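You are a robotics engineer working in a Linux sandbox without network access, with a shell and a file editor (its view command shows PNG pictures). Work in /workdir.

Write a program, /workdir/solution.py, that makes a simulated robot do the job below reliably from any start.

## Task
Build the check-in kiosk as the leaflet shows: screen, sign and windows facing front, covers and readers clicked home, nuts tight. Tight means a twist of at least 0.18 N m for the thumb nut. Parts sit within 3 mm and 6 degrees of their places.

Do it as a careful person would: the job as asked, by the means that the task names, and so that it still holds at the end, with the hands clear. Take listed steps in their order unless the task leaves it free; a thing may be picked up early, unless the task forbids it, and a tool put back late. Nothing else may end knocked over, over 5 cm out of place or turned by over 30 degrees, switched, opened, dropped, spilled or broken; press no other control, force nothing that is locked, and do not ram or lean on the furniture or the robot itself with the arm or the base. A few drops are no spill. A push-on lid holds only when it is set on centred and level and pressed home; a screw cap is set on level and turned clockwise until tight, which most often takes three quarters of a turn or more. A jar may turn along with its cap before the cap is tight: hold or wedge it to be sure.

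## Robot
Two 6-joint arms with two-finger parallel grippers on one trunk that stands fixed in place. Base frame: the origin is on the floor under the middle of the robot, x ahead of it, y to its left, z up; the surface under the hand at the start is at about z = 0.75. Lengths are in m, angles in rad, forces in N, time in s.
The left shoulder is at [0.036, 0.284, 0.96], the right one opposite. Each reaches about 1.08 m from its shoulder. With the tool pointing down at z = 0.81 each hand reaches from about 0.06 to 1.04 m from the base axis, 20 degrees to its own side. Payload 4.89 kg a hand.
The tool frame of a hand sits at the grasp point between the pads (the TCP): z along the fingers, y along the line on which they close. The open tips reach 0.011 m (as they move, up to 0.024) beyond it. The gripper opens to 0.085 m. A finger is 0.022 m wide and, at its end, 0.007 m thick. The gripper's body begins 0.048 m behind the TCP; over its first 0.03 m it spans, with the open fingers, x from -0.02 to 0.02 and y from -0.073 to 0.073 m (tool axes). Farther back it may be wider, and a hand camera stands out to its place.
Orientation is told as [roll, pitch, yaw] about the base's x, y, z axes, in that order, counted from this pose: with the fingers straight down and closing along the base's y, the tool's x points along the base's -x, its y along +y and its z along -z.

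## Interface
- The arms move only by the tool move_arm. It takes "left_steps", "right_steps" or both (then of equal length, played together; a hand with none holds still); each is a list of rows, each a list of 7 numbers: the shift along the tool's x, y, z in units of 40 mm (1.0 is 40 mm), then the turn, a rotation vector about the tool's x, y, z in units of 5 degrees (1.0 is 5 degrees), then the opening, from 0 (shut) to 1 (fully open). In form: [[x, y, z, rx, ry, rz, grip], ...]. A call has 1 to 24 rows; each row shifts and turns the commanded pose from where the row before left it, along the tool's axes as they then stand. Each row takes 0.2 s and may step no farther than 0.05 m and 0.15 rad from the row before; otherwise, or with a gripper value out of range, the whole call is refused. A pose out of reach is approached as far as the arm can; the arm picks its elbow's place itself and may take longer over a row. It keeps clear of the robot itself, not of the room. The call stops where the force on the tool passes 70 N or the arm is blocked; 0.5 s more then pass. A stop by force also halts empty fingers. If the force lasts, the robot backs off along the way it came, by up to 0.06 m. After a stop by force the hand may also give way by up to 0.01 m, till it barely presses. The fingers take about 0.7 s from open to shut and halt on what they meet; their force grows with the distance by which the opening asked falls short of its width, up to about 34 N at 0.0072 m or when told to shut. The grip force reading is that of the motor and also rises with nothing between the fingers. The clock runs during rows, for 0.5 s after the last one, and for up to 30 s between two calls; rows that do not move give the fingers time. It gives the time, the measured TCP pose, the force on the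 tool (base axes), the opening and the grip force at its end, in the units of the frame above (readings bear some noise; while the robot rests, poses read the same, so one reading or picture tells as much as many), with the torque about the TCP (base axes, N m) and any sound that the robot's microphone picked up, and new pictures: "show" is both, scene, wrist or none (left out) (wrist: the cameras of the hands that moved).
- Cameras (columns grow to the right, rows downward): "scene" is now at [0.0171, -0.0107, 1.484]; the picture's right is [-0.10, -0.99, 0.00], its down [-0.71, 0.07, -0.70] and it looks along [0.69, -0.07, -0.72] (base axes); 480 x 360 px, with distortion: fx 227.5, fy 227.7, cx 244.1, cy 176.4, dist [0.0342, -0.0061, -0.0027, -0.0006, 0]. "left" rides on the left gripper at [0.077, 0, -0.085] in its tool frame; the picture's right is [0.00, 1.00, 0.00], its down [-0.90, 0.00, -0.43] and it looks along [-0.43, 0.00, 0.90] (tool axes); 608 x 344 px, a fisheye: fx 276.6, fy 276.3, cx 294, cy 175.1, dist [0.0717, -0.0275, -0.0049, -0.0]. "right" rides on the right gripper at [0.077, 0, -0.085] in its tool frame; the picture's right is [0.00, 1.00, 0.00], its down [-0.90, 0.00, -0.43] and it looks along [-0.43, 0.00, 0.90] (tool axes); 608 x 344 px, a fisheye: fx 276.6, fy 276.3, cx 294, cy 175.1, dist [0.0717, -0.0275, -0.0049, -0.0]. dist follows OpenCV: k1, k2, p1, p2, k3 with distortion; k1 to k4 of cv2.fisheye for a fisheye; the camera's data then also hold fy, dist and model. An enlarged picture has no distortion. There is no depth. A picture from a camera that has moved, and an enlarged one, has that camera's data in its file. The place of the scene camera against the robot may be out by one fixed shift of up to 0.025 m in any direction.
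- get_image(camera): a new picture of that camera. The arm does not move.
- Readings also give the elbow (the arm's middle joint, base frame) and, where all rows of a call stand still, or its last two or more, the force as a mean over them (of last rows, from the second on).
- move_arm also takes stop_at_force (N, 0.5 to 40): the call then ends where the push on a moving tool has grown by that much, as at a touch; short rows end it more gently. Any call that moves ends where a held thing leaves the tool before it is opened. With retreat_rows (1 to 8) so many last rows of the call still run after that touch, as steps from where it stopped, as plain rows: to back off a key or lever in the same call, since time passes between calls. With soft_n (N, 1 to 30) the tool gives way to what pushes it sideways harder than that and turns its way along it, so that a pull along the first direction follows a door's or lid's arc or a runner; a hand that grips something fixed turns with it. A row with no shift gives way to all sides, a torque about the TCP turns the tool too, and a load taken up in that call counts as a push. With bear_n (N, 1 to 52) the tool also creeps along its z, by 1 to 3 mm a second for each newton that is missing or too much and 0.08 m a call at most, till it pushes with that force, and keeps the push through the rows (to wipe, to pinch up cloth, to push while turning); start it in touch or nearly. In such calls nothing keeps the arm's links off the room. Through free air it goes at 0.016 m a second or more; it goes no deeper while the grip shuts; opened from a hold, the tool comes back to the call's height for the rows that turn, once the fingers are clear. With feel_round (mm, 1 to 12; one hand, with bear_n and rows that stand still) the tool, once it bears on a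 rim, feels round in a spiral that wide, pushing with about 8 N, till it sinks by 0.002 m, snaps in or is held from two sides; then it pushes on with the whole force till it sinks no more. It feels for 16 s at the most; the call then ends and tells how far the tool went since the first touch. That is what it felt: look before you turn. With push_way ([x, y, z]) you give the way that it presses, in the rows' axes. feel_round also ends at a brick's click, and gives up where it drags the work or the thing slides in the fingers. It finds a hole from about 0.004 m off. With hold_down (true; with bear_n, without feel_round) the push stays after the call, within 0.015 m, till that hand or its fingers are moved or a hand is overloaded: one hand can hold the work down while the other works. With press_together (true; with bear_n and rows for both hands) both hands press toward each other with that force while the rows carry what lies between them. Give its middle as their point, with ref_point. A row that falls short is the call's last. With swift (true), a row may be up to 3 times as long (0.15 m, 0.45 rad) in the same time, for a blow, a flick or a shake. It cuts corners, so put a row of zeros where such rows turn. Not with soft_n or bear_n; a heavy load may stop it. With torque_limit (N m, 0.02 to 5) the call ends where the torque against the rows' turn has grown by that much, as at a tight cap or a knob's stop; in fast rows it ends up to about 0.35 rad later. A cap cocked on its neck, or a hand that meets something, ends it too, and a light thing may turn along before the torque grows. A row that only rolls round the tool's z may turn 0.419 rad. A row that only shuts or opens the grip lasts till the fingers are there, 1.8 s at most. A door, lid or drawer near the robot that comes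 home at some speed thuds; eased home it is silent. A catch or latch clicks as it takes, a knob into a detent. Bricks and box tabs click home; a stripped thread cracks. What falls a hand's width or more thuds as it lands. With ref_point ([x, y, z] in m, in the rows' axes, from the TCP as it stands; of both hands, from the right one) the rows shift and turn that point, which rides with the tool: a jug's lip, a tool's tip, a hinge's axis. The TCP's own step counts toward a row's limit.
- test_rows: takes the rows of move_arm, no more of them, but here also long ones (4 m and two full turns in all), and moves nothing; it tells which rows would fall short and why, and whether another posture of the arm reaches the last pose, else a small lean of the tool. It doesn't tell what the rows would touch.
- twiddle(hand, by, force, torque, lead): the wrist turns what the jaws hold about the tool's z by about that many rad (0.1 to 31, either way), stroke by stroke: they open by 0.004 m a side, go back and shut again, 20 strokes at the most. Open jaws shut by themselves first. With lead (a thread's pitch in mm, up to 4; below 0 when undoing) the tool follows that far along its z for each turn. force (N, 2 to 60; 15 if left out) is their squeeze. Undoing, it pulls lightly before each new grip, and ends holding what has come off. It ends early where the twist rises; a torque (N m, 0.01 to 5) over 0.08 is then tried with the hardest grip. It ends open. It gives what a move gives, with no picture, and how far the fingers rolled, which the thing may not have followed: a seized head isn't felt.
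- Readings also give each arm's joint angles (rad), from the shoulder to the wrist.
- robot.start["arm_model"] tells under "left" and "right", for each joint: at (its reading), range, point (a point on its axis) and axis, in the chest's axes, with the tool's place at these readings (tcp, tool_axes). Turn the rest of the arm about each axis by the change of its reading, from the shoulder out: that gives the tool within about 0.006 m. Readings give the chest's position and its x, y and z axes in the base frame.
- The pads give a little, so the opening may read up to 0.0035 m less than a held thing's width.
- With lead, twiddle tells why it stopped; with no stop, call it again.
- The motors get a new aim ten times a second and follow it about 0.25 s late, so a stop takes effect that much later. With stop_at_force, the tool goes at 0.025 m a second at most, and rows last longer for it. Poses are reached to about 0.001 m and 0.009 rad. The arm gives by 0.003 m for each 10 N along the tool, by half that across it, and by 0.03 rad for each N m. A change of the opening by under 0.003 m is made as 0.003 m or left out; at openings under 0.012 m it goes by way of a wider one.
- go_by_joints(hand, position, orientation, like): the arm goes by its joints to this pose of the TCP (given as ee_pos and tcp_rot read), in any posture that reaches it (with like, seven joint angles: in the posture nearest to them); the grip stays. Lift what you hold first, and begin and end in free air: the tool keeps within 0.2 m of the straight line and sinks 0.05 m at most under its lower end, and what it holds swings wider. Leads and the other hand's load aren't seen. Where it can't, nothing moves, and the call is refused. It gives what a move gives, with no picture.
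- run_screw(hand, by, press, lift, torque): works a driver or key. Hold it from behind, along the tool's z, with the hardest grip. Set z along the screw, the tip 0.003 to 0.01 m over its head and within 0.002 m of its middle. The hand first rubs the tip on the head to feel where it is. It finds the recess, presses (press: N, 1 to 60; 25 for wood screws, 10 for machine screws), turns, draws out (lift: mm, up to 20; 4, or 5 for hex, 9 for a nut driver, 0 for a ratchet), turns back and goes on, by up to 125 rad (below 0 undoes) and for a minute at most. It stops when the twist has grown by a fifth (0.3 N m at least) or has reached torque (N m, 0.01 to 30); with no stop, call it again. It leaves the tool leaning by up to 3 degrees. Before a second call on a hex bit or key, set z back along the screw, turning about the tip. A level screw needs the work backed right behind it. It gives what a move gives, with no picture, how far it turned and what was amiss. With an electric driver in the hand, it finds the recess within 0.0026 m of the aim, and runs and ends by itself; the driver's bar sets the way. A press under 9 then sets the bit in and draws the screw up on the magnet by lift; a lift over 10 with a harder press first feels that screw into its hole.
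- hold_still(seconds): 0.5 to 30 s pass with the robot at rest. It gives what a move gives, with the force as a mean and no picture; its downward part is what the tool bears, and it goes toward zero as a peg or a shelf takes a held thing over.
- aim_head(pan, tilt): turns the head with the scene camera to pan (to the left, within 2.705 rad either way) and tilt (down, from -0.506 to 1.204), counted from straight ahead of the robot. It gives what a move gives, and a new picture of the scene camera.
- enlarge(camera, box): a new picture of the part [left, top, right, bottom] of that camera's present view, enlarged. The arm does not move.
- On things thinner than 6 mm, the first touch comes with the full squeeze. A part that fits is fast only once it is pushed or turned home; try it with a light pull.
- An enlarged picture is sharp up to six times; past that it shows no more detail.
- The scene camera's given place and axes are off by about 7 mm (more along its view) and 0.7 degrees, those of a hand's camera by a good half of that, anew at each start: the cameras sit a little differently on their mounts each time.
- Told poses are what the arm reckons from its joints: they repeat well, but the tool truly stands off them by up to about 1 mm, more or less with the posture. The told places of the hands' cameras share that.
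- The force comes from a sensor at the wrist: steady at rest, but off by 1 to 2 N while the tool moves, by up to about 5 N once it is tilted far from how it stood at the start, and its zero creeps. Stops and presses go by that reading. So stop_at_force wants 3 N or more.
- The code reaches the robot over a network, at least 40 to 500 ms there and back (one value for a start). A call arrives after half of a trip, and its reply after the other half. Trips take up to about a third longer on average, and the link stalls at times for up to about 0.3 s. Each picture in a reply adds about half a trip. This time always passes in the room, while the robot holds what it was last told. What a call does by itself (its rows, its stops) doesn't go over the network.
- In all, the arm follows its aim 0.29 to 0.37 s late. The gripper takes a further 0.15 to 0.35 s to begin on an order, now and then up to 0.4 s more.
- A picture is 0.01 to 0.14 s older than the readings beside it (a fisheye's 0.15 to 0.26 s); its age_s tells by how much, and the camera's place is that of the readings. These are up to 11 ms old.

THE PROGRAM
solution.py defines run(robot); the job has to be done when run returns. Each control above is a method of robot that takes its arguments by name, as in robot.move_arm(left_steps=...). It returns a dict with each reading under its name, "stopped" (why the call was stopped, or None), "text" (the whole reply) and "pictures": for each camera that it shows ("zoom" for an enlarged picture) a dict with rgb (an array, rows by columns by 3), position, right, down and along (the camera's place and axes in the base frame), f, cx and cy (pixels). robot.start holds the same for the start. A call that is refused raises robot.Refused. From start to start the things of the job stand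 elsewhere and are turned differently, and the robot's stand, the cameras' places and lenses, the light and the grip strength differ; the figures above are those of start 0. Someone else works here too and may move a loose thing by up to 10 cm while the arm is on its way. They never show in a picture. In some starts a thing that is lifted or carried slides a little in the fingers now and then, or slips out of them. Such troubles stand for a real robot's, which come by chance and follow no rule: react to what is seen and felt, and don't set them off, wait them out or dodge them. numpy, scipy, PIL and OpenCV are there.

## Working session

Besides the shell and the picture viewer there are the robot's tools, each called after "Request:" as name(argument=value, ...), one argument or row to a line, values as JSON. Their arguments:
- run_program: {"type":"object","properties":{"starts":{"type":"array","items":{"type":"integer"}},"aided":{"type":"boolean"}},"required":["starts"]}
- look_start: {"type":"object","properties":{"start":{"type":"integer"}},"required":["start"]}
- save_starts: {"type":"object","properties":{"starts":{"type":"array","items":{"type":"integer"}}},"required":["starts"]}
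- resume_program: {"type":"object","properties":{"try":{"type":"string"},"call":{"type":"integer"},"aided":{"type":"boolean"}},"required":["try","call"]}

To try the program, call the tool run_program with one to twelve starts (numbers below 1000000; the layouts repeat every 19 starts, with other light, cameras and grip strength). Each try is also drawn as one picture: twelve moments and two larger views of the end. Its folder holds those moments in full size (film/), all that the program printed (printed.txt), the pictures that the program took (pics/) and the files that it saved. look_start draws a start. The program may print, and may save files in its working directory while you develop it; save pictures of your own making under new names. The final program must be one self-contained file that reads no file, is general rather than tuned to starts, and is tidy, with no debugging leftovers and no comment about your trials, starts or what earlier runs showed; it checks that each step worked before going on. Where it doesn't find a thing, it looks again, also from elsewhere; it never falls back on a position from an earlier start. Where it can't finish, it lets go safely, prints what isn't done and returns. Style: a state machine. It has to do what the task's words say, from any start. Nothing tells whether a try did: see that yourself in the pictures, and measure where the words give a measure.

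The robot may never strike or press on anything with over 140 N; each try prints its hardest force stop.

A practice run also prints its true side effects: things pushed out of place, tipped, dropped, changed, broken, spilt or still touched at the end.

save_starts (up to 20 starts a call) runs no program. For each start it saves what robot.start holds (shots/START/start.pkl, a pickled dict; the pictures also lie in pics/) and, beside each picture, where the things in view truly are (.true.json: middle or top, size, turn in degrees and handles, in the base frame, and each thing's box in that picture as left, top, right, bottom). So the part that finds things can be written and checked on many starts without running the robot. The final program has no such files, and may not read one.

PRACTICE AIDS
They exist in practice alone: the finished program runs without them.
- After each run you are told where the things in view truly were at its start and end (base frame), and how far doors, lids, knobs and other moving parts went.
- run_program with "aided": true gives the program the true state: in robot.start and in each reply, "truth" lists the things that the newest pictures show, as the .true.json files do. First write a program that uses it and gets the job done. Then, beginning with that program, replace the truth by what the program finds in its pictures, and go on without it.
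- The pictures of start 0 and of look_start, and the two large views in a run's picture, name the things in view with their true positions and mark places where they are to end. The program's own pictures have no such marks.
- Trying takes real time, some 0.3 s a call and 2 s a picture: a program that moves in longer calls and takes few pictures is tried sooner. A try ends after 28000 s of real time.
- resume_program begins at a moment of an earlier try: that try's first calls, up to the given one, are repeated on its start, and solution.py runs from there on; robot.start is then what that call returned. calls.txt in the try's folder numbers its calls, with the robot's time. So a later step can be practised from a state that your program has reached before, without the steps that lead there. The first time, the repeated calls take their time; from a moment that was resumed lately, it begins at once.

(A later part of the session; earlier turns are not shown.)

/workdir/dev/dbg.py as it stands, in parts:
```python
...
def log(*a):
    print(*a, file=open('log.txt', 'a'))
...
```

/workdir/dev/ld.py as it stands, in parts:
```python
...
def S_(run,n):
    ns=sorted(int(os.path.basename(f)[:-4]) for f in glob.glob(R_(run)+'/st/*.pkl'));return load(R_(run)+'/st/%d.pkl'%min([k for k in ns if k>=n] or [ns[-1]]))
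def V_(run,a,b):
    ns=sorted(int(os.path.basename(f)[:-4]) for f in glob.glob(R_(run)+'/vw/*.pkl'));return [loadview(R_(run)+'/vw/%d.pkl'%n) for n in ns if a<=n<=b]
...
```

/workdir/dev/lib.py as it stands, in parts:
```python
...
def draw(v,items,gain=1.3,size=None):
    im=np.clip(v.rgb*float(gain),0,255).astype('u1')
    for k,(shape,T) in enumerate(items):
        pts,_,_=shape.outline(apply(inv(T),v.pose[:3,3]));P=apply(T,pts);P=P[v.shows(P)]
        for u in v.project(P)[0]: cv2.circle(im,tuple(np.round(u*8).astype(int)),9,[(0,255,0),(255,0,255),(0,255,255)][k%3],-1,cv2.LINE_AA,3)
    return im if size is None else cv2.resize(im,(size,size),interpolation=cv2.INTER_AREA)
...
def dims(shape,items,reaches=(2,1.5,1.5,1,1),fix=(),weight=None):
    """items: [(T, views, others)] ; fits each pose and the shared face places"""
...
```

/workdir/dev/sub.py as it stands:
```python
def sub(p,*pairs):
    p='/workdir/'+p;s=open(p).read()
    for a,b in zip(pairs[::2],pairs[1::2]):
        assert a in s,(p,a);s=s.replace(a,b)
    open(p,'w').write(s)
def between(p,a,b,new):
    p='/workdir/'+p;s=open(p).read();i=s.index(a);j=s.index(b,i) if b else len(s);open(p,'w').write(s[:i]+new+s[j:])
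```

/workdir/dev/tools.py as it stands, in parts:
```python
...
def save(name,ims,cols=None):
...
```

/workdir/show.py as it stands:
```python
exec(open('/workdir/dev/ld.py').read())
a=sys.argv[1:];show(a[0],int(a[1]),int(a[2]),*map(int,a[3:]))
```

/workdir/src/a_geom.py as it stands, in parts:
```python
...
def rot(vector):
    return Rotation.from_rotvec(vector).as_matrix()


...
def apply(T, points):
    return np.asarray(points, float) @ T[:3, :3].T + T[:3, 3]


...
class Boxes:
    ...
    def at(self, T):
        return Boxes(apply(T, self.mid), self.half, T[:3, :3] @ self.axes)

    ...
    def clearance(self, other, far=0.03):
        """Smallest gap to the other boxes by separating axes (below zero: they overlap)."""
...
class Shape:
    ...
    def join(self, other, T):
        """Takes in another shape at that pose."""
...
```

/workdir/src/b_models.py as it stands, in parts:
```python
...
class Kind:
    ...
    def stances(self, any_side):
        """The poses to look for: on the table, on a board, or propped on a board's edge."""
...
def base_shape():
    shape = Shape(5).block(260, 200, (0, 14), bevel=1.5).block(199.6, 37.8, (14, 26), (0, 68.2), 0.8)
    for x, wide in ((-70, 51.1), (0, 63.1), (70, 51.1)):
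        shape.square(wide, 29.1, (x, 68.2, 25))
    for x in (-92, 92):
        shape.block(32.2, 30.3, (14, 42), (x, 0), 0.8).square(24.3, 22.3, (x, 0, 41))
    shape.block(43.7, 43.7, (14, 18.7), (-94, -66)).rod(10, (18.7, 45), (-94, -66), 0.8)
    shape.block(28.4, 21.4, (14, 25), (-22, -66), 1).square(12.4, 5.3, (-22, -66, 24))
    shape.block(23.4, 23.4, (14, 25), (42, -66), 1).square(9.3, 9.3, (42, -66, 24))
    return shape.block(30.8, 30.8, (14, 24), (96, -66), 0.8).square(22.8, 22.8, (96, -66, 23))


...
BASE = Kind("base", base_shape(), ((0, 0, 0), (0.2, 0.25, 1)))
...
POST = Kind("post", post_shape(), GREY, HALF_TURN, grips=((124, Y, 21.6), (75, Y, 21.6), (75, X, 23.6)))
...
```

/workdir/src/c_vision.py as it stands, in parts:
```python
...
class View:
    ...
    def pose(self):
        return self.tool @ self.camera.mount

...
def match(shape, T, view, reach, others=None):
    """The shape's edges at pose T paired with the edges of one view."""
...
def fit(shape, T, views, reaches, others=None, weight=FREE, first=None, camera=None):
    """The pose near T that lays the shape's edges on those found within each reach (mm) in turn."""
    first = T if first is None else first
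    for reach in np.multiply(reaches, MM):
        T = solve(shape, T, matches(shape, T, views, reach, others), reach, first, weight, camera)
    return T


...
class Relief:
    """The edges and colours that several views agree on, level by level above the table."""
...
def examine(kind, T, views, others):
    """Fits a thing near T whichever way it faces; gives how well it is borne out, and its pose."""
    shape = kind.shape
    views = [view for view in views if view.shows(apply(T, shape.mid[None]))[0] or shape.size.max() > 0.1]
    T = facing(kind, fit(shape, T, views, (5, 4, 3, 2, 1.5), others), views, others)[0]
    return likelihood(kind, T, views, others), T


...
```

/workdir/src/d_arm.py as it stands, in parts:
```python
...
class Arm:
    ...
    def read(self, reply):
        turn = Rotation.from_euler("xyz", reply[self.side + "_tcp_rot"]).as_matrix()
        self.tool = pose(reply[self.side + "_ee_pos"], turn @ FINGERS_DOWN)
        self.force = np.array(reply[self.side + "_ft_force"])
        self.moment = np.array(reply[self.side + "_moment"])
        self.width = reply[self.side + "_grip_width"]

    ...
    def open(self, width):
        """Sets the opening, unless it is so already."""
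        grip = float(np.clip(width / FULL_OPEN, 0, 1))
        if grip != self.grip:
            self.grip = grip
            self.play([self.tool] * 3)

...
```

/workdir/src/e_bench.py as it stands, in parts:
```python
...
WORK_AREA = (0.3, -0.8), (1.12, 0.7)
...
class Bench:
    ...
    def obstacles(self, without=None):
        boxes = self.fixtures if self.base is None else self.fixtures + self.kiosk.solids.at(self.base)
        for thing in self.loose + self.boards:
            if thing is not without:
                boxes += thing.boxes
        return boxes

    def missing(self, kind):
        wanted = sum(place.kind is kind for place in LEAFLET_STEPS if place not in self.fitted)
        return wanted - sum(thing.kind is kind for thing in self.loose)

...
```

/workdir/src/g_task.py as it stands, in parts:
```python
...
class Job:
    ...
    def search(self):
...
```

```bash
cd /workdir; grep -n "====\|OFF\|MOVED\|thud" runs/019_start0/log.txt | cut -c1-120 | head -40; sed -n '/==== ballast cover/,/==== post/p' runs/019_start0/log.txt | cut -c1-160; echo; sed -n '/^259 NEXT/,$p' runs/019_start3/log.txt | cut -c1-160 | head -16; grep -n "^#27[3-6]" -A3 runs/019_start3/texts.txt | cut -c1-300
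```

```text
3:102 NEXT ==== power pack t=144 real=195 cpu=68
10:    116 MOVED power pack [0.544, -0.241, 0.764] from [0.561, -0.276, 0.772]
17:    144 OFF power pack [-0.4  0.3  1. ] tilt 0/179
20:    146 OFF power pack [0.4 0.5 0.6] tilt 0/179
33:153 NEXT ==== ballast block t=265 real=250 cpu=78
53:179 NEXT ==== ballast block t=318 real=274 cpu=80
73:204 NEXT ==== ballast cover t=366 real=297 cpu=82
79:    219 OFF ballast cover [ 1.  -0.9  3.4] tilt 0/1
82:    221 OFF ballast cover [-9.4 -0.8 -0.5] tilt 0/0
96:229 NEXT ==== post t=420 real=330 cpu=85
118:259 NEXT ==== post t=488 real=369 cpu=91
126:    276 OFF post [ 2.1 -0.6 -1. ] tilt 0/1
139:283 NEXT ==== sill t=540 real=396 cpu=94
146:    298 MOVED tablet sill [0.617, 0.385, 0.758] from [0.612, 0.381, 0.758]
168:341 NEXT ==== tablet t=648 real=453 cpu=101
189:367 NEXT ==== rail t=704 real=485 cpu=103
209:392 NEXT ==== thumb nut t=757 real=514 cpu=107
216:    409 MOVED thumb nut [0.567, -0.346, 0.772] from [0.556, -0.424, 0.766]
226:    448 MOVED thumb nut [0.602, 0.139, 0.766] from [0.556, -0.424, 0.766]
234:    463 OFF thumb nut [ 1.2 -0.7 -0.3] tilt 0/2
250:471 NEXT ==== thumb nut t=1103 real=730 cpu=139
273:496 NEXT ==== sign t=1327 real=884 cpu=141
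293:521 NEXT ==== stylus holder t=1377 real=911 cpu=143
302:    549 MOVED stylus holder [0.576, -0.359, 0.77] from [0.578, -0.359, 0.815]
332:581 NEXT ==== label roll t=1537 real=1016 cpu=162
352:607 NEXT ==== orange reader t=1597 real=1050 cpu=164
380:653 NEXT ==== blue reader t=1700 real=1108 cpu=175
400:680 NEXT ==== printer cover t=1759 real=1141 cpu=179
420:708 NEXT ==== stylus t=1820 real=1173 cpu=184
204 NEXT ==== ballast cover t=366 real=297 cpu=82
204 LOOK [ 0.   0.2 -0.5] [-0.1 -0.3  0.1]
209 PLAN left cost 0.4 w 45 tilt 0 0 final True
209 APPROACH [ 0.  -0.  -0.1] [-0. -0.  0.]
212 GRASP 
216 CARRY 
    219 OFF ballast cover [ 1.  -0.9  3.4] tilt 0/1
    follow 0.47 0.82 [-0.   0.8  0.1] [ 0.  -0.   0.1] [10.9  0.1  4. ] [ 0.   0.1 -0. ]
    kiosk 0.80 228 [ 0.5  0.  -0.2] [-0.  -0.   0.3]
    221 OFF ballast cover [-9.4 -0.8 -0.5] tilt 0/0
    follow 0.84 0.83 [-0.  0.  0.] [ 0. -0. -0.] [-2.4  0.1  0. ] [ 0. -0. -0.]
    kiosk 0.80 230 [-0.2  0.   0. ] [-0.  0. -0.]
    left over [-0.1  0.1 -0.1] [ 0.1  0.1 -0.1]
217 ALIGN  held [10.9  0.2  4.1] [ 0.   0.1 -0.1] base [ 0.   0.  -0.2] [-0.  -0.   0.3]
    #223 move  h=28.2 F=[-0.2  0.2  4.1] M=[-0.09  0.41  0.08] w=44.9  
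    #224 move bear_n=8,feel_round=3 h=13.6 F=[0.7 0.1 1. ] M=[-0.08 -0.05  0.01] w=44.9 stopped in row 2 (left hand): it sank and bears again, or is 
222 ENTER 
    #225 move stop_at_force=8 h=13.7 F=[-0.3  0.9  0.2] M=[-0.15 -0.07  0.04] w=44.9 stopped in row 3 (left hand): TOUCH's line, as far along as  
    #226 move bear_n=34 h=13.0 F=[-6.2  5.  33.3] M=[ 0.24  0.08 -0.26] w=44.9  
224 PRESS 
226 RELEASE 
    check 0.41 137 [-0.  -0.  20.2] [ 0.   0.1 -0.1] at goal 0.14
228 CHECK 
229 NEXT ==== post t=420 real=330 cpu=85

259 NEXT ==== post t=511 real=356 cpu=86
259 LOOK [-0.2 -0.3  0.4] [-0.2 -0.1  1.8]
264 PLAN left cost 0.3 w 21 tilt 0 0 final True
264 APPROACH [0.2 0.  0.1] [0.  0.1 0.7]
267 GRASP 
    #273 move  h=nan F=[0.2 0.4 0.1] M=[-0.04  0.02  0.01] w=0.0 stopped in row 7 (left hand): the held thing left the tool;  thud
271 CARRY 
    277 MOVED frame post [0.714, -0.011, 0.85] from [0.758, 0.064, 0.85]
273 SEARCH 
301 SEARCH 
367 SEARCH 
433 SEARCH 
499 SEARCH 
565 SEARCH 
631 SEARCH 
631 GIVE_UP 
4467:#273 move_arm {'left_steps': 19}
4468-t: 545.5
4469-left_ee_pos: [0.7092, -0.0531, 1.0936]
4470-left_tcp_rot: [0.0, -0.002, -1.447]
--
4491:#274 move_arm {'left_steps': 18}
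4492-t: 550.0
4493-left_ee_pos: [0.3598, 0.5603, 1.1204]
4494-left_tcp_rot: [-0.002, -0.002, -0.001]
--
4515:#275 move_arm {'right_steps': 11}
4516-t: 553.0
4517-left_ee_pos: [0.3599, 0.5605, 1.1206]
4518-left_tcp_rot: [0.0, -0.002, -0.001]
--
4539:#276 move_arm {'right_steps': 3}
4540-t: 555.0
4541-left_ee_pos: [0.3599, 0.5605, 1.1206]
4542-left_tcp_rot: [0.0, -0.002, -0.001]
```

```bash
cd /workdir; sed -n '3,16p;139,152p;209,249p' runs/019_start0/log.txt | cut -c1-150; for s in 0 2 3 7; do grep -c "" runs/019_start$s/log.txt; grep -h "thud\|left the tool" runs/019_start$s/log.txt | cut -c1-150; done
```

```text
102 NEXT ==== power pack t=144 real=195 cpu=68
102 LOOK [-0.4 -0.5 -0.6] [-0.2 -0.4 -0.4]
106 PLAN right cost 0.8 w 28 tilt 16 0 final True
106 APPROACH [ 0.3  0.4 -0.3] [-0.1 -0.2  0. ]
    #113 move  h=nan F=[-0.1 -0.3 -0.2] M=[0.07 0.01 0.  ] w=0.0 stopped in row 8 (right hand): the held thing left the tool; 
109 GRASP 
113 CARRY 
    116 MOVED power pack [0.544, -0.241, 0.764] from [0.561, -0.276, 0.772]
113 SEARCH 
130 LOOK [-0.4  0.6  0.2] [-0.1 -0.3 -0.2]
134 PLAN right cost 4.4 w 62 tilt 30 59 final True
134 APPROACH [-0.1 -0.2 -0.3] [-0.   0.  -0.2]
137 GRASP 
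141 CARRY 
283 NEXT ==== sill t=540 real=396 cpu=94
283 LOOK [-0.2 -0.3 -0.6] [-0.3 -0.  -0.1]
288 PLAN left cost 1.5 w 20 tilt 7 7 final True
288 APPROACH [ 0.   0.2 -0. ] [ 0.  -0.   0.1]
    #295 move  h=nan F=[0.2 1.  0.3] M=[-0.16  0.01  0.02] w=0.0 stopped in row 8 (left hand): the held thing left the tool;  
291 GRASP 
295 CARRY 
    298 MOVED tablet sill [0.617, 0.385, 0.758] from [0.612, 0.381, 0.758]
295 SEARCH 
316 LOOK [-0.6 -0.3 -0.3] [-0.2 -0.  -0.1]
320 PLAN left cost 1.5 w 20 tilt 7 7 final True
320 APPROACH [ 0.1  0.  -0.1] [-0.  0.  0.]
323 GRASP 
327 CARRY 
392 NEXT ==== thumb nut t=757 real=514 cpu=107
392 LOOK [-0.  -0.4 -0.6] [-0.8  0.3 19.2]
398 PLAN right cost 0.5 w 27 tilt 0 0 final True
398 APPROACH [0.1 0.  0.1] [0.  0.  4.7]
401 GRASP 
    #406 move  h=nan F=[ 0.  -0.8 -0.5] M=[ 0.15  0.   -0.02] w=0.0 stopped in row 5 (right hand): the held thing left the tool; 
405 CARRY 
    409 MOVED thumb nut [0.567, -0.346, 0.772] from [0.556, -0.424, 0.766]
406 SEARCH 
427 LOOK [ 0.2 -0.2 -0.4] [ 1.3  0.8 -3.3]
431 PLAN right cost 3.7 w 27 tilt 45 45 final False
431 APPROACH [0. 0. 0.] [-0. -0. -0.]
434 GRASP 
438 CARRY 
    follow 0.74 0.74 [-0.3  0.3 -0.4] [ 0.   0.3 -0.1] [-1.5  0.2  2.1] [ 0.   3.1 -0.1]
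    #443 move stop_at_force=3 h=0.8 F=[ 0.5  0.2 -0.5] M=[ 0.08 -0.12  0.03] w=26.0 stopped in row 11 (right hand): TOUCH's line, as far along a 
440 LAY_DOWN 
    448 MOVED thumb nut [0.602, 0.139, 0.766] from [0.556, -0.424, 0.766]
445 LOOK [ 1.3  0.1 -0.6] [-0.  -0.1 18.1]
450 PLAN right cost 0.6 w 27 tilt 0 0 final True
450 APPROACH [0.1 0.1 0.1] [-0.   0.  13.4]
453 GRASP 
457 CARRY 
    follow 0.77 0.79 [-0.6  0.3 -0.4] [ 0.   0.1 -0. ] [-2.   0.4  0.9] [ 0.  -0.8  0. ]
    kiosk 0.69 364 [-1.  -1.3  1. ] [ 0.1  0.  -0.6]
    463 OFF thumb nut [ 1.2 -0.7 -0.3] tilt 0/2
    follow 0.73 0.72 [ 0.  -0.  -0.1] [ 0. -0. -0.] [ 0.  -0.  -0.2] [ 0.  -0.1 -0. ]
    kiosk 0.64 121 [ 0.1  0.1 -0.1] [-0.   0.   0.4]
    left over [0.5 0.1 0. ] [-0.1 -0.2  0.2]
459 ALIGN  held [-0.6  0.3 -0.5] [ 0.1  0.  -0. ] base [-1.  -0.9  1. ] [ 0.   0.  -0.1]
    #465 move  h=6.8 F=[-0.1 -0.3 -0.1] M=[ 0.07 -0.01  0.  ] w=27.6  
464 ENTER 
    #466 twid by=31 h=4.8 F=[-0.7  0.   0. ] M=[-0.01 -0.09 -0.01] w=41.2  
465 TIGHTEN 
    #467 twid by=31 h=4.1 F=[-1.1 -0.6 -0.3] M=[ 0.1  -0.15 -0.03] w=41.2  
466 TIGHTEN 
    #468 twid by=31 h=4.1 F=[-0.8 -0.7  0.1] M=[ 0.1  -0.11 -0.01] w=41.2 the twist at the wrist rose to the torque asked for 
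467 TIGHTEN 
468 RELEASE 
    check 0.77 80 [-0.1  0.5 -0.2] [-0.4  0.1  0.6] at goal 0.55
470 CHECK 
441
    #113 move  h=nan F=[-0.1 -0.3 -0.2] M=[0.07 0.01 0.  ] w=0.0 stopped in row 8 (right hand): the held thing left the tool; 
    #295 move  h=nan F=[0.2 1.  0.3] M=[-0.16  0.01  0.02] w=0.0 stopped in row 8 (left hand): the held thing left the tool;  
    #406 move  h=nan F=[ 0.  -0.8 -0.5] M=[ 0.15  0.   -0.02] w=0.0 stopped in row 5 (right hand): the held thing left the tool; 
399
    #340 move  h=nan F=[ 0.6 -1.4  0.5] M=[0.17 0.05 0.  ] w=0.0 stopped in row 9 (right hand): the held thing left the tool; thud
127
    #114 move  h=nan F=[ 0.3  0.  -0.2] M=[ 0.01  0.03 -0.01] w=50.4 stopped in row 8 (right hand): the held thing left the tool; 
    #273 move  h=nan F=[0.2 0.4 0.1] M=[-0.04  0.02  0.01] w=0.0 stopped in row 7 (left hand): the held thing left the tool;  thud
396
    #363 move  h=nan F=[0.2 0.3 0.6] M=[-0.08  0.04 -0.02] w=0.0 stopped in row 4 (right hand): the held thing left the tool; 
```

```bash
cd /workdir; grep -B4 -A14 "#340 move" runs/019_start2/log.txt | cut -c1-150; echo; grep -B5 -A12 "#114 move" runs/019_start3/log.txt | cut -c1-150; echo;  grep -B5 -A12 "#363 move" runs/019_start7/log.txt | cut -c1-150; grep -h "^#11[0-4] " -A7 runs/019_start3/texts.txt | grep "^#\|right" | cut -c1-200;  grep -h "^#34[0] " -A25 runs/019_start2/texts.txt | grep "^#\|right_ee\|stop" | cut -c1-300
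```

```text
326 LOOK [-0.2 -0.4 -0.1] [  0.4   1.7 -42.3]
332 PLAN right cost 0.8 w 27 tilt 0 0 final True
332 APPROACH [ 0.1 -0.   0.1] [ -0.    0.  -14.7]
335 GRASP 
    #340 move  h=nan F=[ 0.6 -1.4  0.5] M=[0.17 0.05 0.  ] w=0.0 stopped in row 9 (right hand): the held thing left the tool; thud
339 CARRY 
340 SEARCH 
361 LOOK [0.1 0.2 0.2] [  0.2   0.9 -27.3]
365 PLAN right cost 0.8 w 27 tilt 0 0 final True
365 APPROACH [-0.1 -0.1 -0. ] [  0.  -0. -15.]
368 GRASP 
372 CARRY 
    376 OFF thumb nut [-0.1 -0.9 -0.9] tilt 0/2
    follow 0.79 0.79 [-0.5 -0.3 -0.3] [ 0.   0.1 -0. ] [-1.2 -0.3  0.5] [ 0.  -0.5 -0. ]
    kiosk 0.80 368 [0.2 0.3 0. ] [ 0.2 -0.   0.5]
    378 OFF thumb nut [ 0.6 -0.6 -0.3] tilt 0/2
    follow 0.77 0.77 [ 0.1 -0.1 -0.1] [ 0.  -0.1 -0. ] [ 0.3 -0.1 -0.4] [ 0.  -0.1 -0. ]
    kiosk 0.76 133 [ 0.3 -0.2 -0.2] [-0.1  0.  -0.2]
    left over [-0.2  0.1 -0.1] [-0.   0.3 -0. ]

68 CALIBRATE 
102 NEXT ==== power pack t=152 real=181 cpu=65
102 LOOK [ 0.8 -0.9 -2. ] [-2.2 -0.9  0.4]
107 PLAN right cost 0.4 w 62 tilt 0 0 final True
107 APPROACH [-0.  -0.1 -0. ] [0.  0.  0.1]
    #114 move  h=nan F=[ 0.3  0.  -0.2] M=[ 0.01  0.03 -0.01] w=50.4 stopped in row 8 (right hand): the held thing left the tool; 
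110 GRASP 
114 CARRY 
    117 MOVED power pack [0.53, -0.204, 0.765] from [0.53, -0.223, 0.765]
114 SEARCH 
136 LOOK [ 0.4 -0.4 -1.6] [-0.6 -0.1 -0. ]
141 PLAN right cost 0.4 w 62 tilt 1 0 final True
141 APPROACH [ 0.  -0.5 -0.4] [ 0.2 -1.1  0.2]
144 GRASP 
148 CARRY 
    follow 0.80 0.79 [-0.4 -0.6 -0.1] [0.  0.1 0. ] [-0.4 -0.6 -0. ] [0.  0.3 0. ]
    kiosk 0.79 411 [-0.5 -0.8  0.1] [ 0.1 -0.1 -0. ]
    follow 0.80 0.80 [ 0.3 -0.1 -0.1] [ 0.   0.2 -0. ] [ 0.3 -0.1 -0.1] [0.  0.5 0. ]

350 NEXT ==== thumb nut t=882 real=576 cpu=95
350 LOOK [-0.3  0.2 -0.1] [ 0.7 -1.6 14.9]
355 PLAN right cost 0.6 w 27 tilt 0 0 final True
355 APPROACH [ 0.  -0.1  0.1] [-0.   0.   6.8]
358 GRASP 
    #363 move  h=nan F=[0.2 0.3 0.6] M=[-0.08  0.04 -0.02] w=0.0 stopped in row 4 (right hand): the held thing left the tool; 
362 CARRY 
363 SEARCH 
378 LOOK [0.5 0.1 0.2] [ 2.4 -4.5 10.2]
382 PLAN right cost 0.6 w 27 tilt 0 0 final True
382 APPROACH [ 0.1 -0.1  0.1] [-0.   0.  -0.5]
385 GRASP 
389 CARRY 
    follow 0.75 0.77 [-0.1  0.2  0. ] [-0.  0.  0.] [-2.1  0.4  2.2] [-0.  -1.5 -0. ]
    kiosk 0.72 428 [ 0.8  0.1 -0.5] [ 0.1  0.1 -0.2]
    follow 0.78 0.79 [ 0.1  0.1 -0.1] [-0.  -0.1 -0. ] [ 0.1  0.1 -0.1] [-0.  -0.3  0. ]
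    kiosk 0.76 302 [-0.4 -0.7 -0.4] [ 0.1  0.  -0.1]
    left over [-0.4  0.2  0.4] [ 0.1 -0.3  0.2]
#110 enlarge {'camera': 'right', 'box': [213, 94, 384, 265]}
#111 move_arm {'right_steps': 1}
#112 move_arm {'right_steps': 12, 'stop_at_force': 6}
#113 move_arm {'right_steps': 3}
#114 move_arm {'right_steps': 8}
#340 move_arm {'right_steps': 24}
right_ee_pos: [0.6037, -0.2608, 0.9981]
stopped in row 9 (right hand): the held thing left the tool; the commanded pose is now the measured one
#341 move_arm {'right_steps': 9}
```

```bash
cd /workdir; for s in 0 2 3 7; do python - <<EOF
import re
L=open('runs/019_start$s/log.txt').read().split('====')[1:]
print('start $s')
for b in L:
    name=b.split(' t=')[0].strip();out=[]
    for l in b.splitlines():
        m=re.match(r'\s+#\d+ move (\S*) h=(\S+) F=\[(.*?)\] M=\S.*w=\S+ (.*)',l)
        if m and m[2]!='nan':
            F=[float(x) for x in m[3].split()];out.append('%s%s/%.0f,%.0f%s'%({'s':'s','b':'b'}.get(m[1][:1],'')+('F' if 'feel' in m[1] else ''),m[2],(F[0]**2+F[1]**2)**.5,F[2],'!' if 'stopped' in m[4] else '*' if 'snap' in m[4] else ''))
        m=re.match(r'\s+check (\S+) \d+ \[(.*?)\]',l)
        if m: out.append('chk %s z%s'%(m[1],m[2].split()[-1]))
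    print('  ',name[:9],' '.join(out))
EOF
done
```

```text
start 0
   power pac 8.1/2,-0 s2.6/2,-0 b-0.0/4,9 chk 0.90 z-1.2
   ballast b 8.8/1,-2 s1.4/0,-3 b-0.3/2,5 chk 0.69 z0.3
   ballast b 8.6/1,-3 s2.1/1,-3 b0.5/2,6 chk 0.75 z0.4
   ballast c 28.2/0,4 bF13.6/1,1! s13.7/1,0! b13.0/8,33 chk 0.41 z20.2
   post 24.7/2,-1 s2.7/2,-1 b0.5/2,18 chk 0.80 z0.2
   post 24.3/1,-0 s1.9/1,-0 b-1.0/5,18 chk 0.76 z-0.
   sill 118.5/0,1 s24.4/1,2 s0.8/0,1 b0.4/1,8 chk 0.84 z-1.9
   tablet 102.6/1,-1 s9.0/1,-1 s1.3/2,-0 b-0.2/5,4 chk 0.81 z-8.7
   rail 18.2/1,1 s2.2/1,1 b-1.4/2,11 chk 0.87 z-0.7
   thumb nut s0.8/1,-0! 6.8/0,-0 chk 0.77 z-0.2
   thumb nut 6.9/1,-0 chk 0.76 z0.2
   sign 6.1/1,1 s2.1/0,1 b-1.4/1,9 chk 0.88 z-0.7
   stylus ho s0.2/1,0! 8.8/2,6 bF8.8/4,8 15.1/2,-1 9.3/3,8 bF-0.2/2,1! b-0.6/3,10 chk 0.39 z-1.3
   label rol 22.8/1,-0 s2.1/1,-1 b1.6/3,5 chk 0.83 z2.1
   orange re s-0.4/1,1! 6.6/1,-0 s1.9/2,-1 b0.3/11,33* chk 0.86 z-0.1
   blue read 7.8/2,0 s7.6/2,-0! b-1.2/13,33* chk 0.71 z-0.9
   printer c 29.7/2,-1 s1.7/1,-0 b-0.4/7,35* chk 0.89 z-0.1
   stylus 33.7/2,-0 s2.0/5,2 b0.9/7,4 chk 0.50 z-0.7
start 2
   power pac 8.2/2,0 s2.2/3,0 b-0.1/1,6 chk 0.89 z-0.
   ballast b 8.9/1,-3 s1.7/5,-3 b-1.0/2,6 chk 0.79 z-1.7
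   ballast b 8.8/2,-3 s1.8/1,-3 b-0.7/1,6 chk 0.70 z-3.
   ballast c 26.6/0,-1 s2.3/1,-1 b0.6/10,32* chk 0.90 z0.5
   post 23.9/1,-2 s2.2/0,-1 b0.5/3,19 chk 0.78 z1.4
   post 24.8/2,-3 s2.9/3,-0 b3.2/4,18 chk 0.78 z-1.1
   sill 118.6/1,-1 s24.9/3,0 s2.3/4,2 b1.8/3,8 chk 0.82 z-0.9
   tablet 103.0/0,-3 s9.5/0,-2 s2.3/0,-3 b-0.5/2,6 chk 0.82 z-25.4
   rail 18.7/1,-1 s2.1/0,-1 b-0.3/1,9 chk 0.90 z-0.
   thumb nut 5.4/1,-1 chk 0.80 z-0.3
   thumb nut 6.7/1,1 chk 0.84 z-0.9
   sign 6.0/0,0 s3.6/1,3 b3.5/1,9 chk 0.88 z1.3
   stylus ho 10.2/2,9 bF0.2/1,2! b0.1/2,10 chk 0.30 z-0.4
   label rol 23.0/0,-1 s1.6/0,-0 b1.2/1,5 chk 0.83 z1.8
   orange re s0.4/4,3! 8.2/4,3 s0.8/2,0 b-0.5/8,32* chk 0.87 z-1.
   blue read 7.2/1,0 s2.4/1,3 b1.1/9,32* chk 0.75 z-1.3
   printer c 28.9/1,1 s2.1/1,0 b-0.0/5,34* chk 0.88 z-0.2
   stylus 33.8/2,1 s3.3/2,2 b1.9/2,3 chk 0.50 z-2.6
start 3
   power pac 8.8/0,-0 s2.2/0,-1 b-0.5/1,6 chk 0.84 z0.2
   ballast b 9.0/2,-0 s1.3/3,-2 b-0.6/2,5 chk 0.86 z-0.9
   ballast b 9.2/1,-1 s1.3/4,-2 b-1.1/3,6 chk 0.84 z-0.3
   ballast c 26.9/0,-1 s2.3/0,0 b0.7/10,32* chk 0.90 z0.6
   post 25.4/0,-1 s1.9/1,0 b-0.5/1,17 chk 0.76 z0.7
   post 
start 7
   power pac 8.4/2,3 s1.7/1,3 b0.2/0,6 chk 0.89 z-0.2
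   ballast b 8.6/0,-3 s2.1/0,-3 b0.5/1,4 chk 0.75 z-0.
   ballast b 7.9/0,-3 s1.8/1,-2 b1.4/0,3 chk 0.87 z-0.5
   ballast c 26.4/0,0 s2.9/3,1 b0.6/8,33* chk 0.92 z1.4
   post 25.3/0,0 s1.7/1,-1 b-1.8/4,19 chk 0.79 z-0.7
   post 25.0/1,-1 s2.0/1,-1 b-0.4/2,18 chk 0.76 z0.6
   sill 118.7/1,1 s25.3/4,2 s2.9/5,2 b-2.2/6,5 chk 0.72 z-7.7
   tablet 102.5/1,-2 s8.9/3,-1 s0.8/3,-1 b-0.9/2,6 chk 0.78 z-25.3
   rail 18.2/1,-0 s2.6/0,0 b-1.1/2,11 chk 0.90 z0.1
   thumb nut 5.9/1,-2 chk 0.77 z-1.1
   thumb nut 6.0/1,-0 chk 0.74 z0.5
   sign 6.5/2,3 bF-0.8/1,1! b-0.9/1,10 chk 0.85 z0.9
   stylus ho 10.5/1,11 bF0.6/1,2! b0.4/1,11 chk 0.32 z0.1
   label rol 22.7/1,0 s2.1/1,0 b1.6/0,4 chk 0.78 z2.1
   orange re s0.1/2,0! 7.6/1,0 s1.6/1,1 b-0.4/8,32* chk 0.86 z-0.4
   blue read 9.6/1,5 bF1.0/1,2! b0.9/9,34 chk 0.70 z-1.4
   printer c 29.6/1,0 s1.7/1,0 b-0.6/7,34* chk 0.87 z-0.4
   stylus 33.7/1,1 s2.8/3,3 b0.8/3,2 chk 0.48 z-1.4
```

```bash
cd /workdir; grep -A22 "==== blue" runs/019_start7/log.txt | grep "#" | cut -c1-200; grep -A24 "==== stylus holder" runs/019_start2/log.txt | cut -c1-140; python show.py 019_start2 437 470 420 3
```

```text
    #553 move  h=9.6 F=[-0.7 -0.2  5. ] M=[-0.12  0.19 -0.01] w=44.0  
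    #554 move bear_n=8,feel_round=3 h=1.0 F=[-0.2  1.   1.8] M=[-0.11  0.06  0.03] w=44.0 stopped in row 2 (right hand): it sank and bears again, or i snap
    #555 move bear_n=34 h=0.9 F=[-7.8 -5.  33.8] M=[-0.31  0.32  0.03] w=44.0  
438 NEXT ==== stylus holder t=1293 real=800 cpu=107
438 LOOK [ 0.4 -1.1 -0.2] [-0.2 -1.1  3.5]
444 PLAN right cost 0.6 w 22 tilt 7 7 final True
444 APPROACH [-0.1 -0.3 -0.6] [ 0.  -0.  -0.4]
447 GRASP 
451 CARRY 
    follow 0.67 0.69 [-0.2 -0.4 -0.1] [ 0.   0.  -0.1] [-0.8 -0.3  1.7] [-0.   1.1 -0. ]
    kiosk 0.70 333 [ 0.5  0.7 -0.2] [-0.  -0.1  0.2]
    follow 0.69 0.64 [-0.  -0.1  0.1] [0. 0. 0.] [-3.  -0.3  7.6] [ 0.   4.3 -0. ]
    kiosk 0.57 112 [-0.2 -0.6 -0.2] [-0. -0.  0.]
    left over [-0.3  0.1  0.4] [ 0.1 -0.2  0.2]
453 ALIGN  held [-0.2 -0.5  0.1] [ 0.   0.  -0.1] base [ 0.6  0.4 -0.2] [-0.  -0.1  0.2]
    #459 move  h=10.2 F=[-0.9 -2.1  9.3] M=[0.17 0.07 0.03] w=22.0  
    #460 move bear_n=8,feel_round=3 h=0.2 F=[ 0.6 -0.8  1.9] M=[0.12 0.07 0.02] w=22.0 stopped in row 2 (right hand): it sank and bears agai
458 ENTER 
    #461 move bear_n=10 h=0.1 F=[-1.1 -2.1  9.6] M=[0.14 0.13 0.04] w=22.0  
460 PRESS 
461 RELEASE 
    check 0.30 89 [-0.1  0.2 -0.4] [0.6 0.  0.3] at goal 0.29
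463 CHECK 
464 NEXT ==== label roll t=1362 real=841 cpu=109
464 LOOK [ 0.8 -0.2 -0.7] [-0.1 -0.4 -7.6]
469 PLAN left cost 0.9 w 37 tilt 7 7 final True
469 LOOK [-0.6 -0.1  0.4] [-0.   0.  -3.7]
476 PLAN left cost 0.6 w 37 tilt 7 7 final True
```

View /workdir/v/a.png

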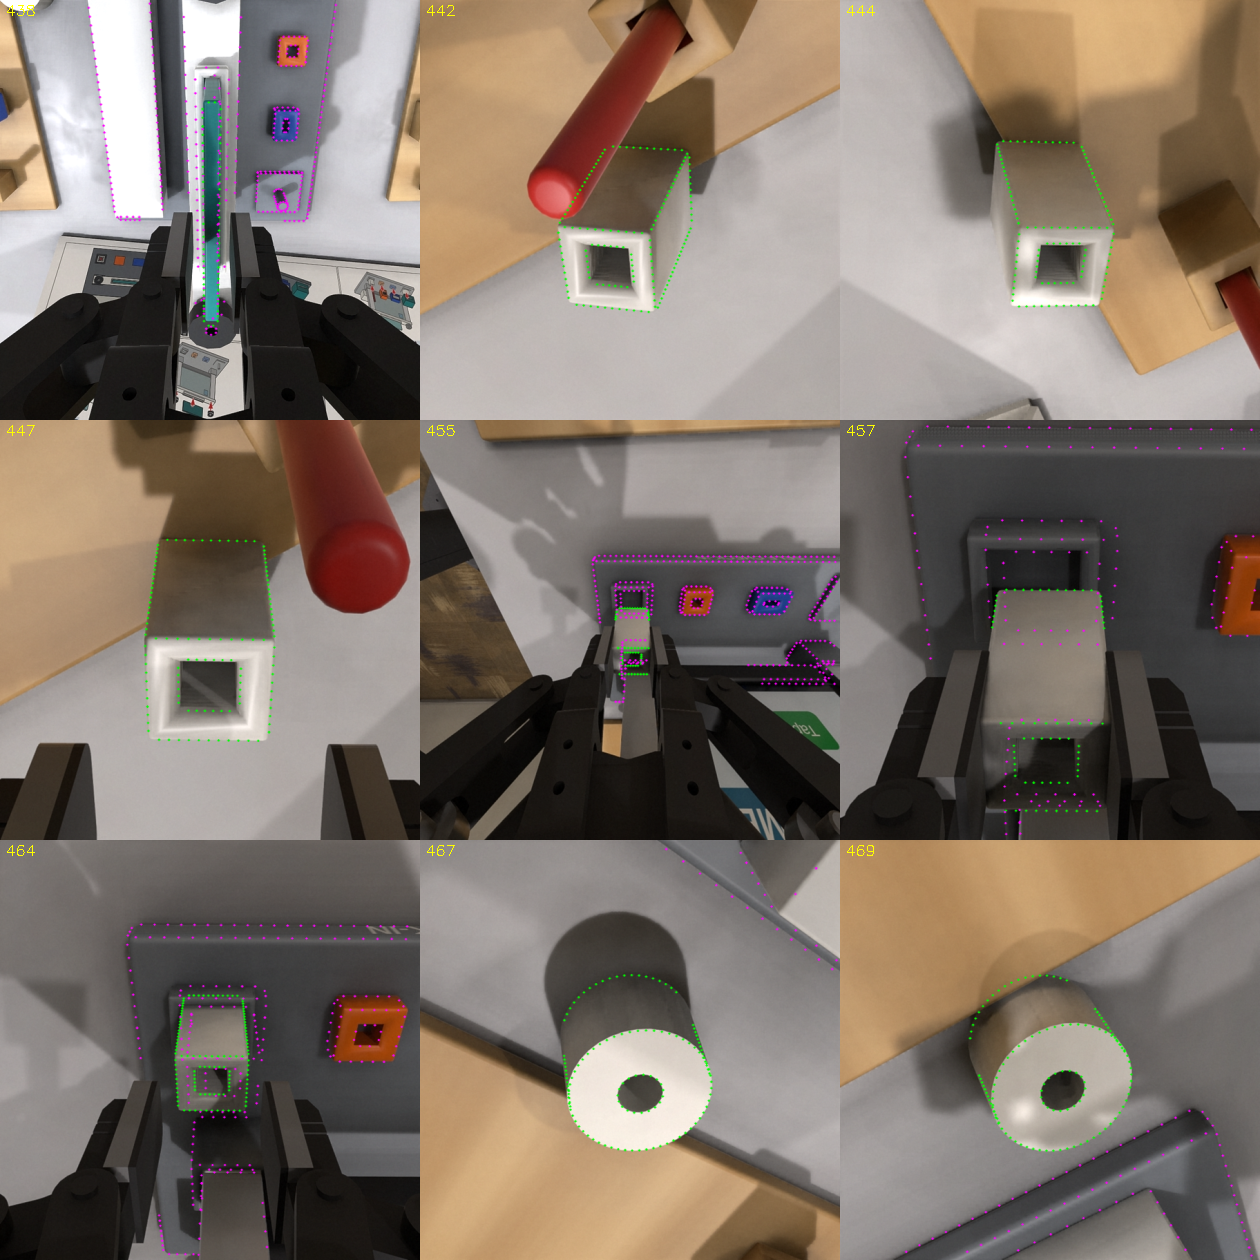

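```bash
cd /workdir; python - <<'EOF'
exec(open('/workdir/dev/sub.py').read())
s=open('src/b_models.py').read().replace('(96, -66','(100, -66');open('src/b_models.py','w').write(s)
EOF
cat > /tmp/t.py <<'EOF'
exec(open('/workdir/dev/ld.py').read())
items=[]
for st in (0,2,3,7):
    r='019_start%d'%st;job,_=S_(r,103);V=V_(r,69,102)
    for side in ('left','right'):
        vs=[v for v in V if v.camera.side==side]
        for v in vs: v.camera=[a for a in job.arms if a.side==side][0].camera
        for v in vs: items.append((fit(BASE.shape,job.bench.base,[v],(2,1.5,1)),[v],None))
print(len(items));dims(BASE.shape,items,fix=[(0,'b','x',-130.),(0,'b','x',130.),(0,'b','y',100.),(0,'b','y',-100.),(0,'b','z',14.)])
EOF
OMP_NUM_THREADS=1 python /tmp/t.py
```

```text
56
   0 b x -130>-130.00 | x 130>130.00 | y -100>-100.00 | y 100>100.00 | z 0>1.56 | z 14>14.00
   1 b x -99.8>-99.85 | x 99.8>99.86 | y 49.3>49.13 | y 87.1>86.93 | z 14>14.33 | z 26>26.12
   1 m x -95.55>-95.55 | x -44.45>-44.63 | x -31.55>-31.58 | x 31.55>31.50 | x 44.45>44.49 | x 95.55>95.62 | y 53.65>53.45 | y 82.75>82.56 | z 25>25.04
   2 b x -108.1>-108.14 | x -75.9>-75.99 | y -15.15>-15.10 | y 15.15>15.07 | z 14>14.41 | z 42>42.15
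   2 m x -104.15>-104.22 | x -79.85>-80.04 | y -11.15>-11.10 | y 11.15>11.06 | z 41>41.24
   3 b x 75.9>75.97 | x 108.1>108.03 | y -15.15>-15.09 | y 15.15>15.06 | z 14>14.33 | z 42>42.01
   3 m x 79.85>79.91 | x 104.15>104.16 | y -11.15>-11.17 | y 11.15>11.08 | z 41>41.24
   4 b x -115.85>-115.93 | x -72.15>-72.37 | y -87.85>-87.88 | y -44.15>-44.26 | z 14>14.05 | z 18.7>18.78
   5 b x -99>-99.28 | x -89>-89.11 | y -71>-71.22 | y -61>-61.10 | z 18.7>19.32 | z 45>44.67
   6 b x -36.2>-36.31 | x -7.8>-7.88 | y -76.7>-76.82 | y -55.3>-55.41 | z 14>14.61 | z 25>25.36
   6 m x -28.2>-28.24 | x -15.8>-15.96 | y -68.65>-68.71 | y -63.35>-63.48 | z 24>24.33
   7 b x 30.3>30.26 | x 53.7>53.71 | y -77.7>-77.85 | y -54.3>-54.36 | z 14>14.72 | z 25>25.27
   7 m x 37.35>37.43 | x 46.65>46.59 | y -70.65>-70.70 | y -61.35>-61.54 | z 24>24.35
   8 b x 84.6>84.72 | x 115.4>115.29 | y -81.4>-81.40 | y -50.6>-50.76 | z 14>14.33 | z 24>23.84
   8 m x 88.6>88.67 | x 111.4>111.47 | y -77.4>-77.52 | y -54.6>-54.74 | z 23>22.93
```

```bash
cd /workdir; cat > /tmp/t.py <<'EOF'
exec(open('/workdir/dev/ld.py').read())
r='019_start3';job,_=S_(r,301);V=V_(r,274,301);b=job.bench
print(len(V),b.missing(POST),[t.kind.name for t in b.loose])
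t=time.time();R=Relief(V,*WORK_AREA);known=b.obstacles()
for s,T in R.search(POST,POST.stances(True),12):
    sc,T2=examine(POST,T,V,known)
    print(round(s),apply(T,POST.shape.mid),T[2,2].round(1),round(POST.shape.solids.at(T).clearance(known),3),round(sc,2),apply(T2,POST.shape.mid))
print(time.time()-t)
T=pose((.714,-.011,.764),rot(Z*np.radians(112)));print(examine(POST,T,V,known)[0])
save('a',[draw(v,[(POST.shape,T)],1.3,300) for v in V],4)
EOF
OMP_NUM_THREADS=1 python /tmp/t.py
```

```text
12 1 ['tablet', 'sign', 'rail', 'sill', 'printer cover', 'blue reader', 'stylus', 'orange reader', 'label roll', 'thumb nut', 'thumb nut', 'stylus holder']
187 [0.7  0.29 0.77] 0.0 -0.016 0.29 [0.69 0.29 0.77]
185 [0.7  0.31 0.77] 0.0 -0.012 0.5 [0.7  0.31 0.77]
178 [0.7  0.27 0.76] 0.0 -0.013 0.62 [0.7  0.27 0.76]
178 [0.7  0.32 0.77] 0.0 -0.016 0.32 [0.7  0.32 0.77]
176 [0.7  0.34 0.76] 0.0 -0.013 0.54 [0.7  0.34 0.77]
173 [0.7  0.25 0.77] 0.0 -0.011 0.47 [0.7  0.25 0.76]
173 [0.7  0.37 0.76] 0.0 -0.007 0.64 [0.7  0.37 0.76]
168 [0.52 0.21 0.77] 0.0 -0.013 0.5 [0.52 0.2  0.77]
160 [0.7  0.36 0.76] 0.0 -0.013 0.7 [0.7  0.36 0.76]
158 [0.52 0.19 0.76] 0.0 -0.018 0.37 [0.52 0.19 0.76]
156 [0.52 0.22 0.77] 0.0 -0.013 0.46 [0.52 0.22 0.77]
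155 [0.71 0.28 0.76] 0.0 -0.015 0.23 [0.7  0.28 0.76]
7.568385362625122
0.6431476146415808
```

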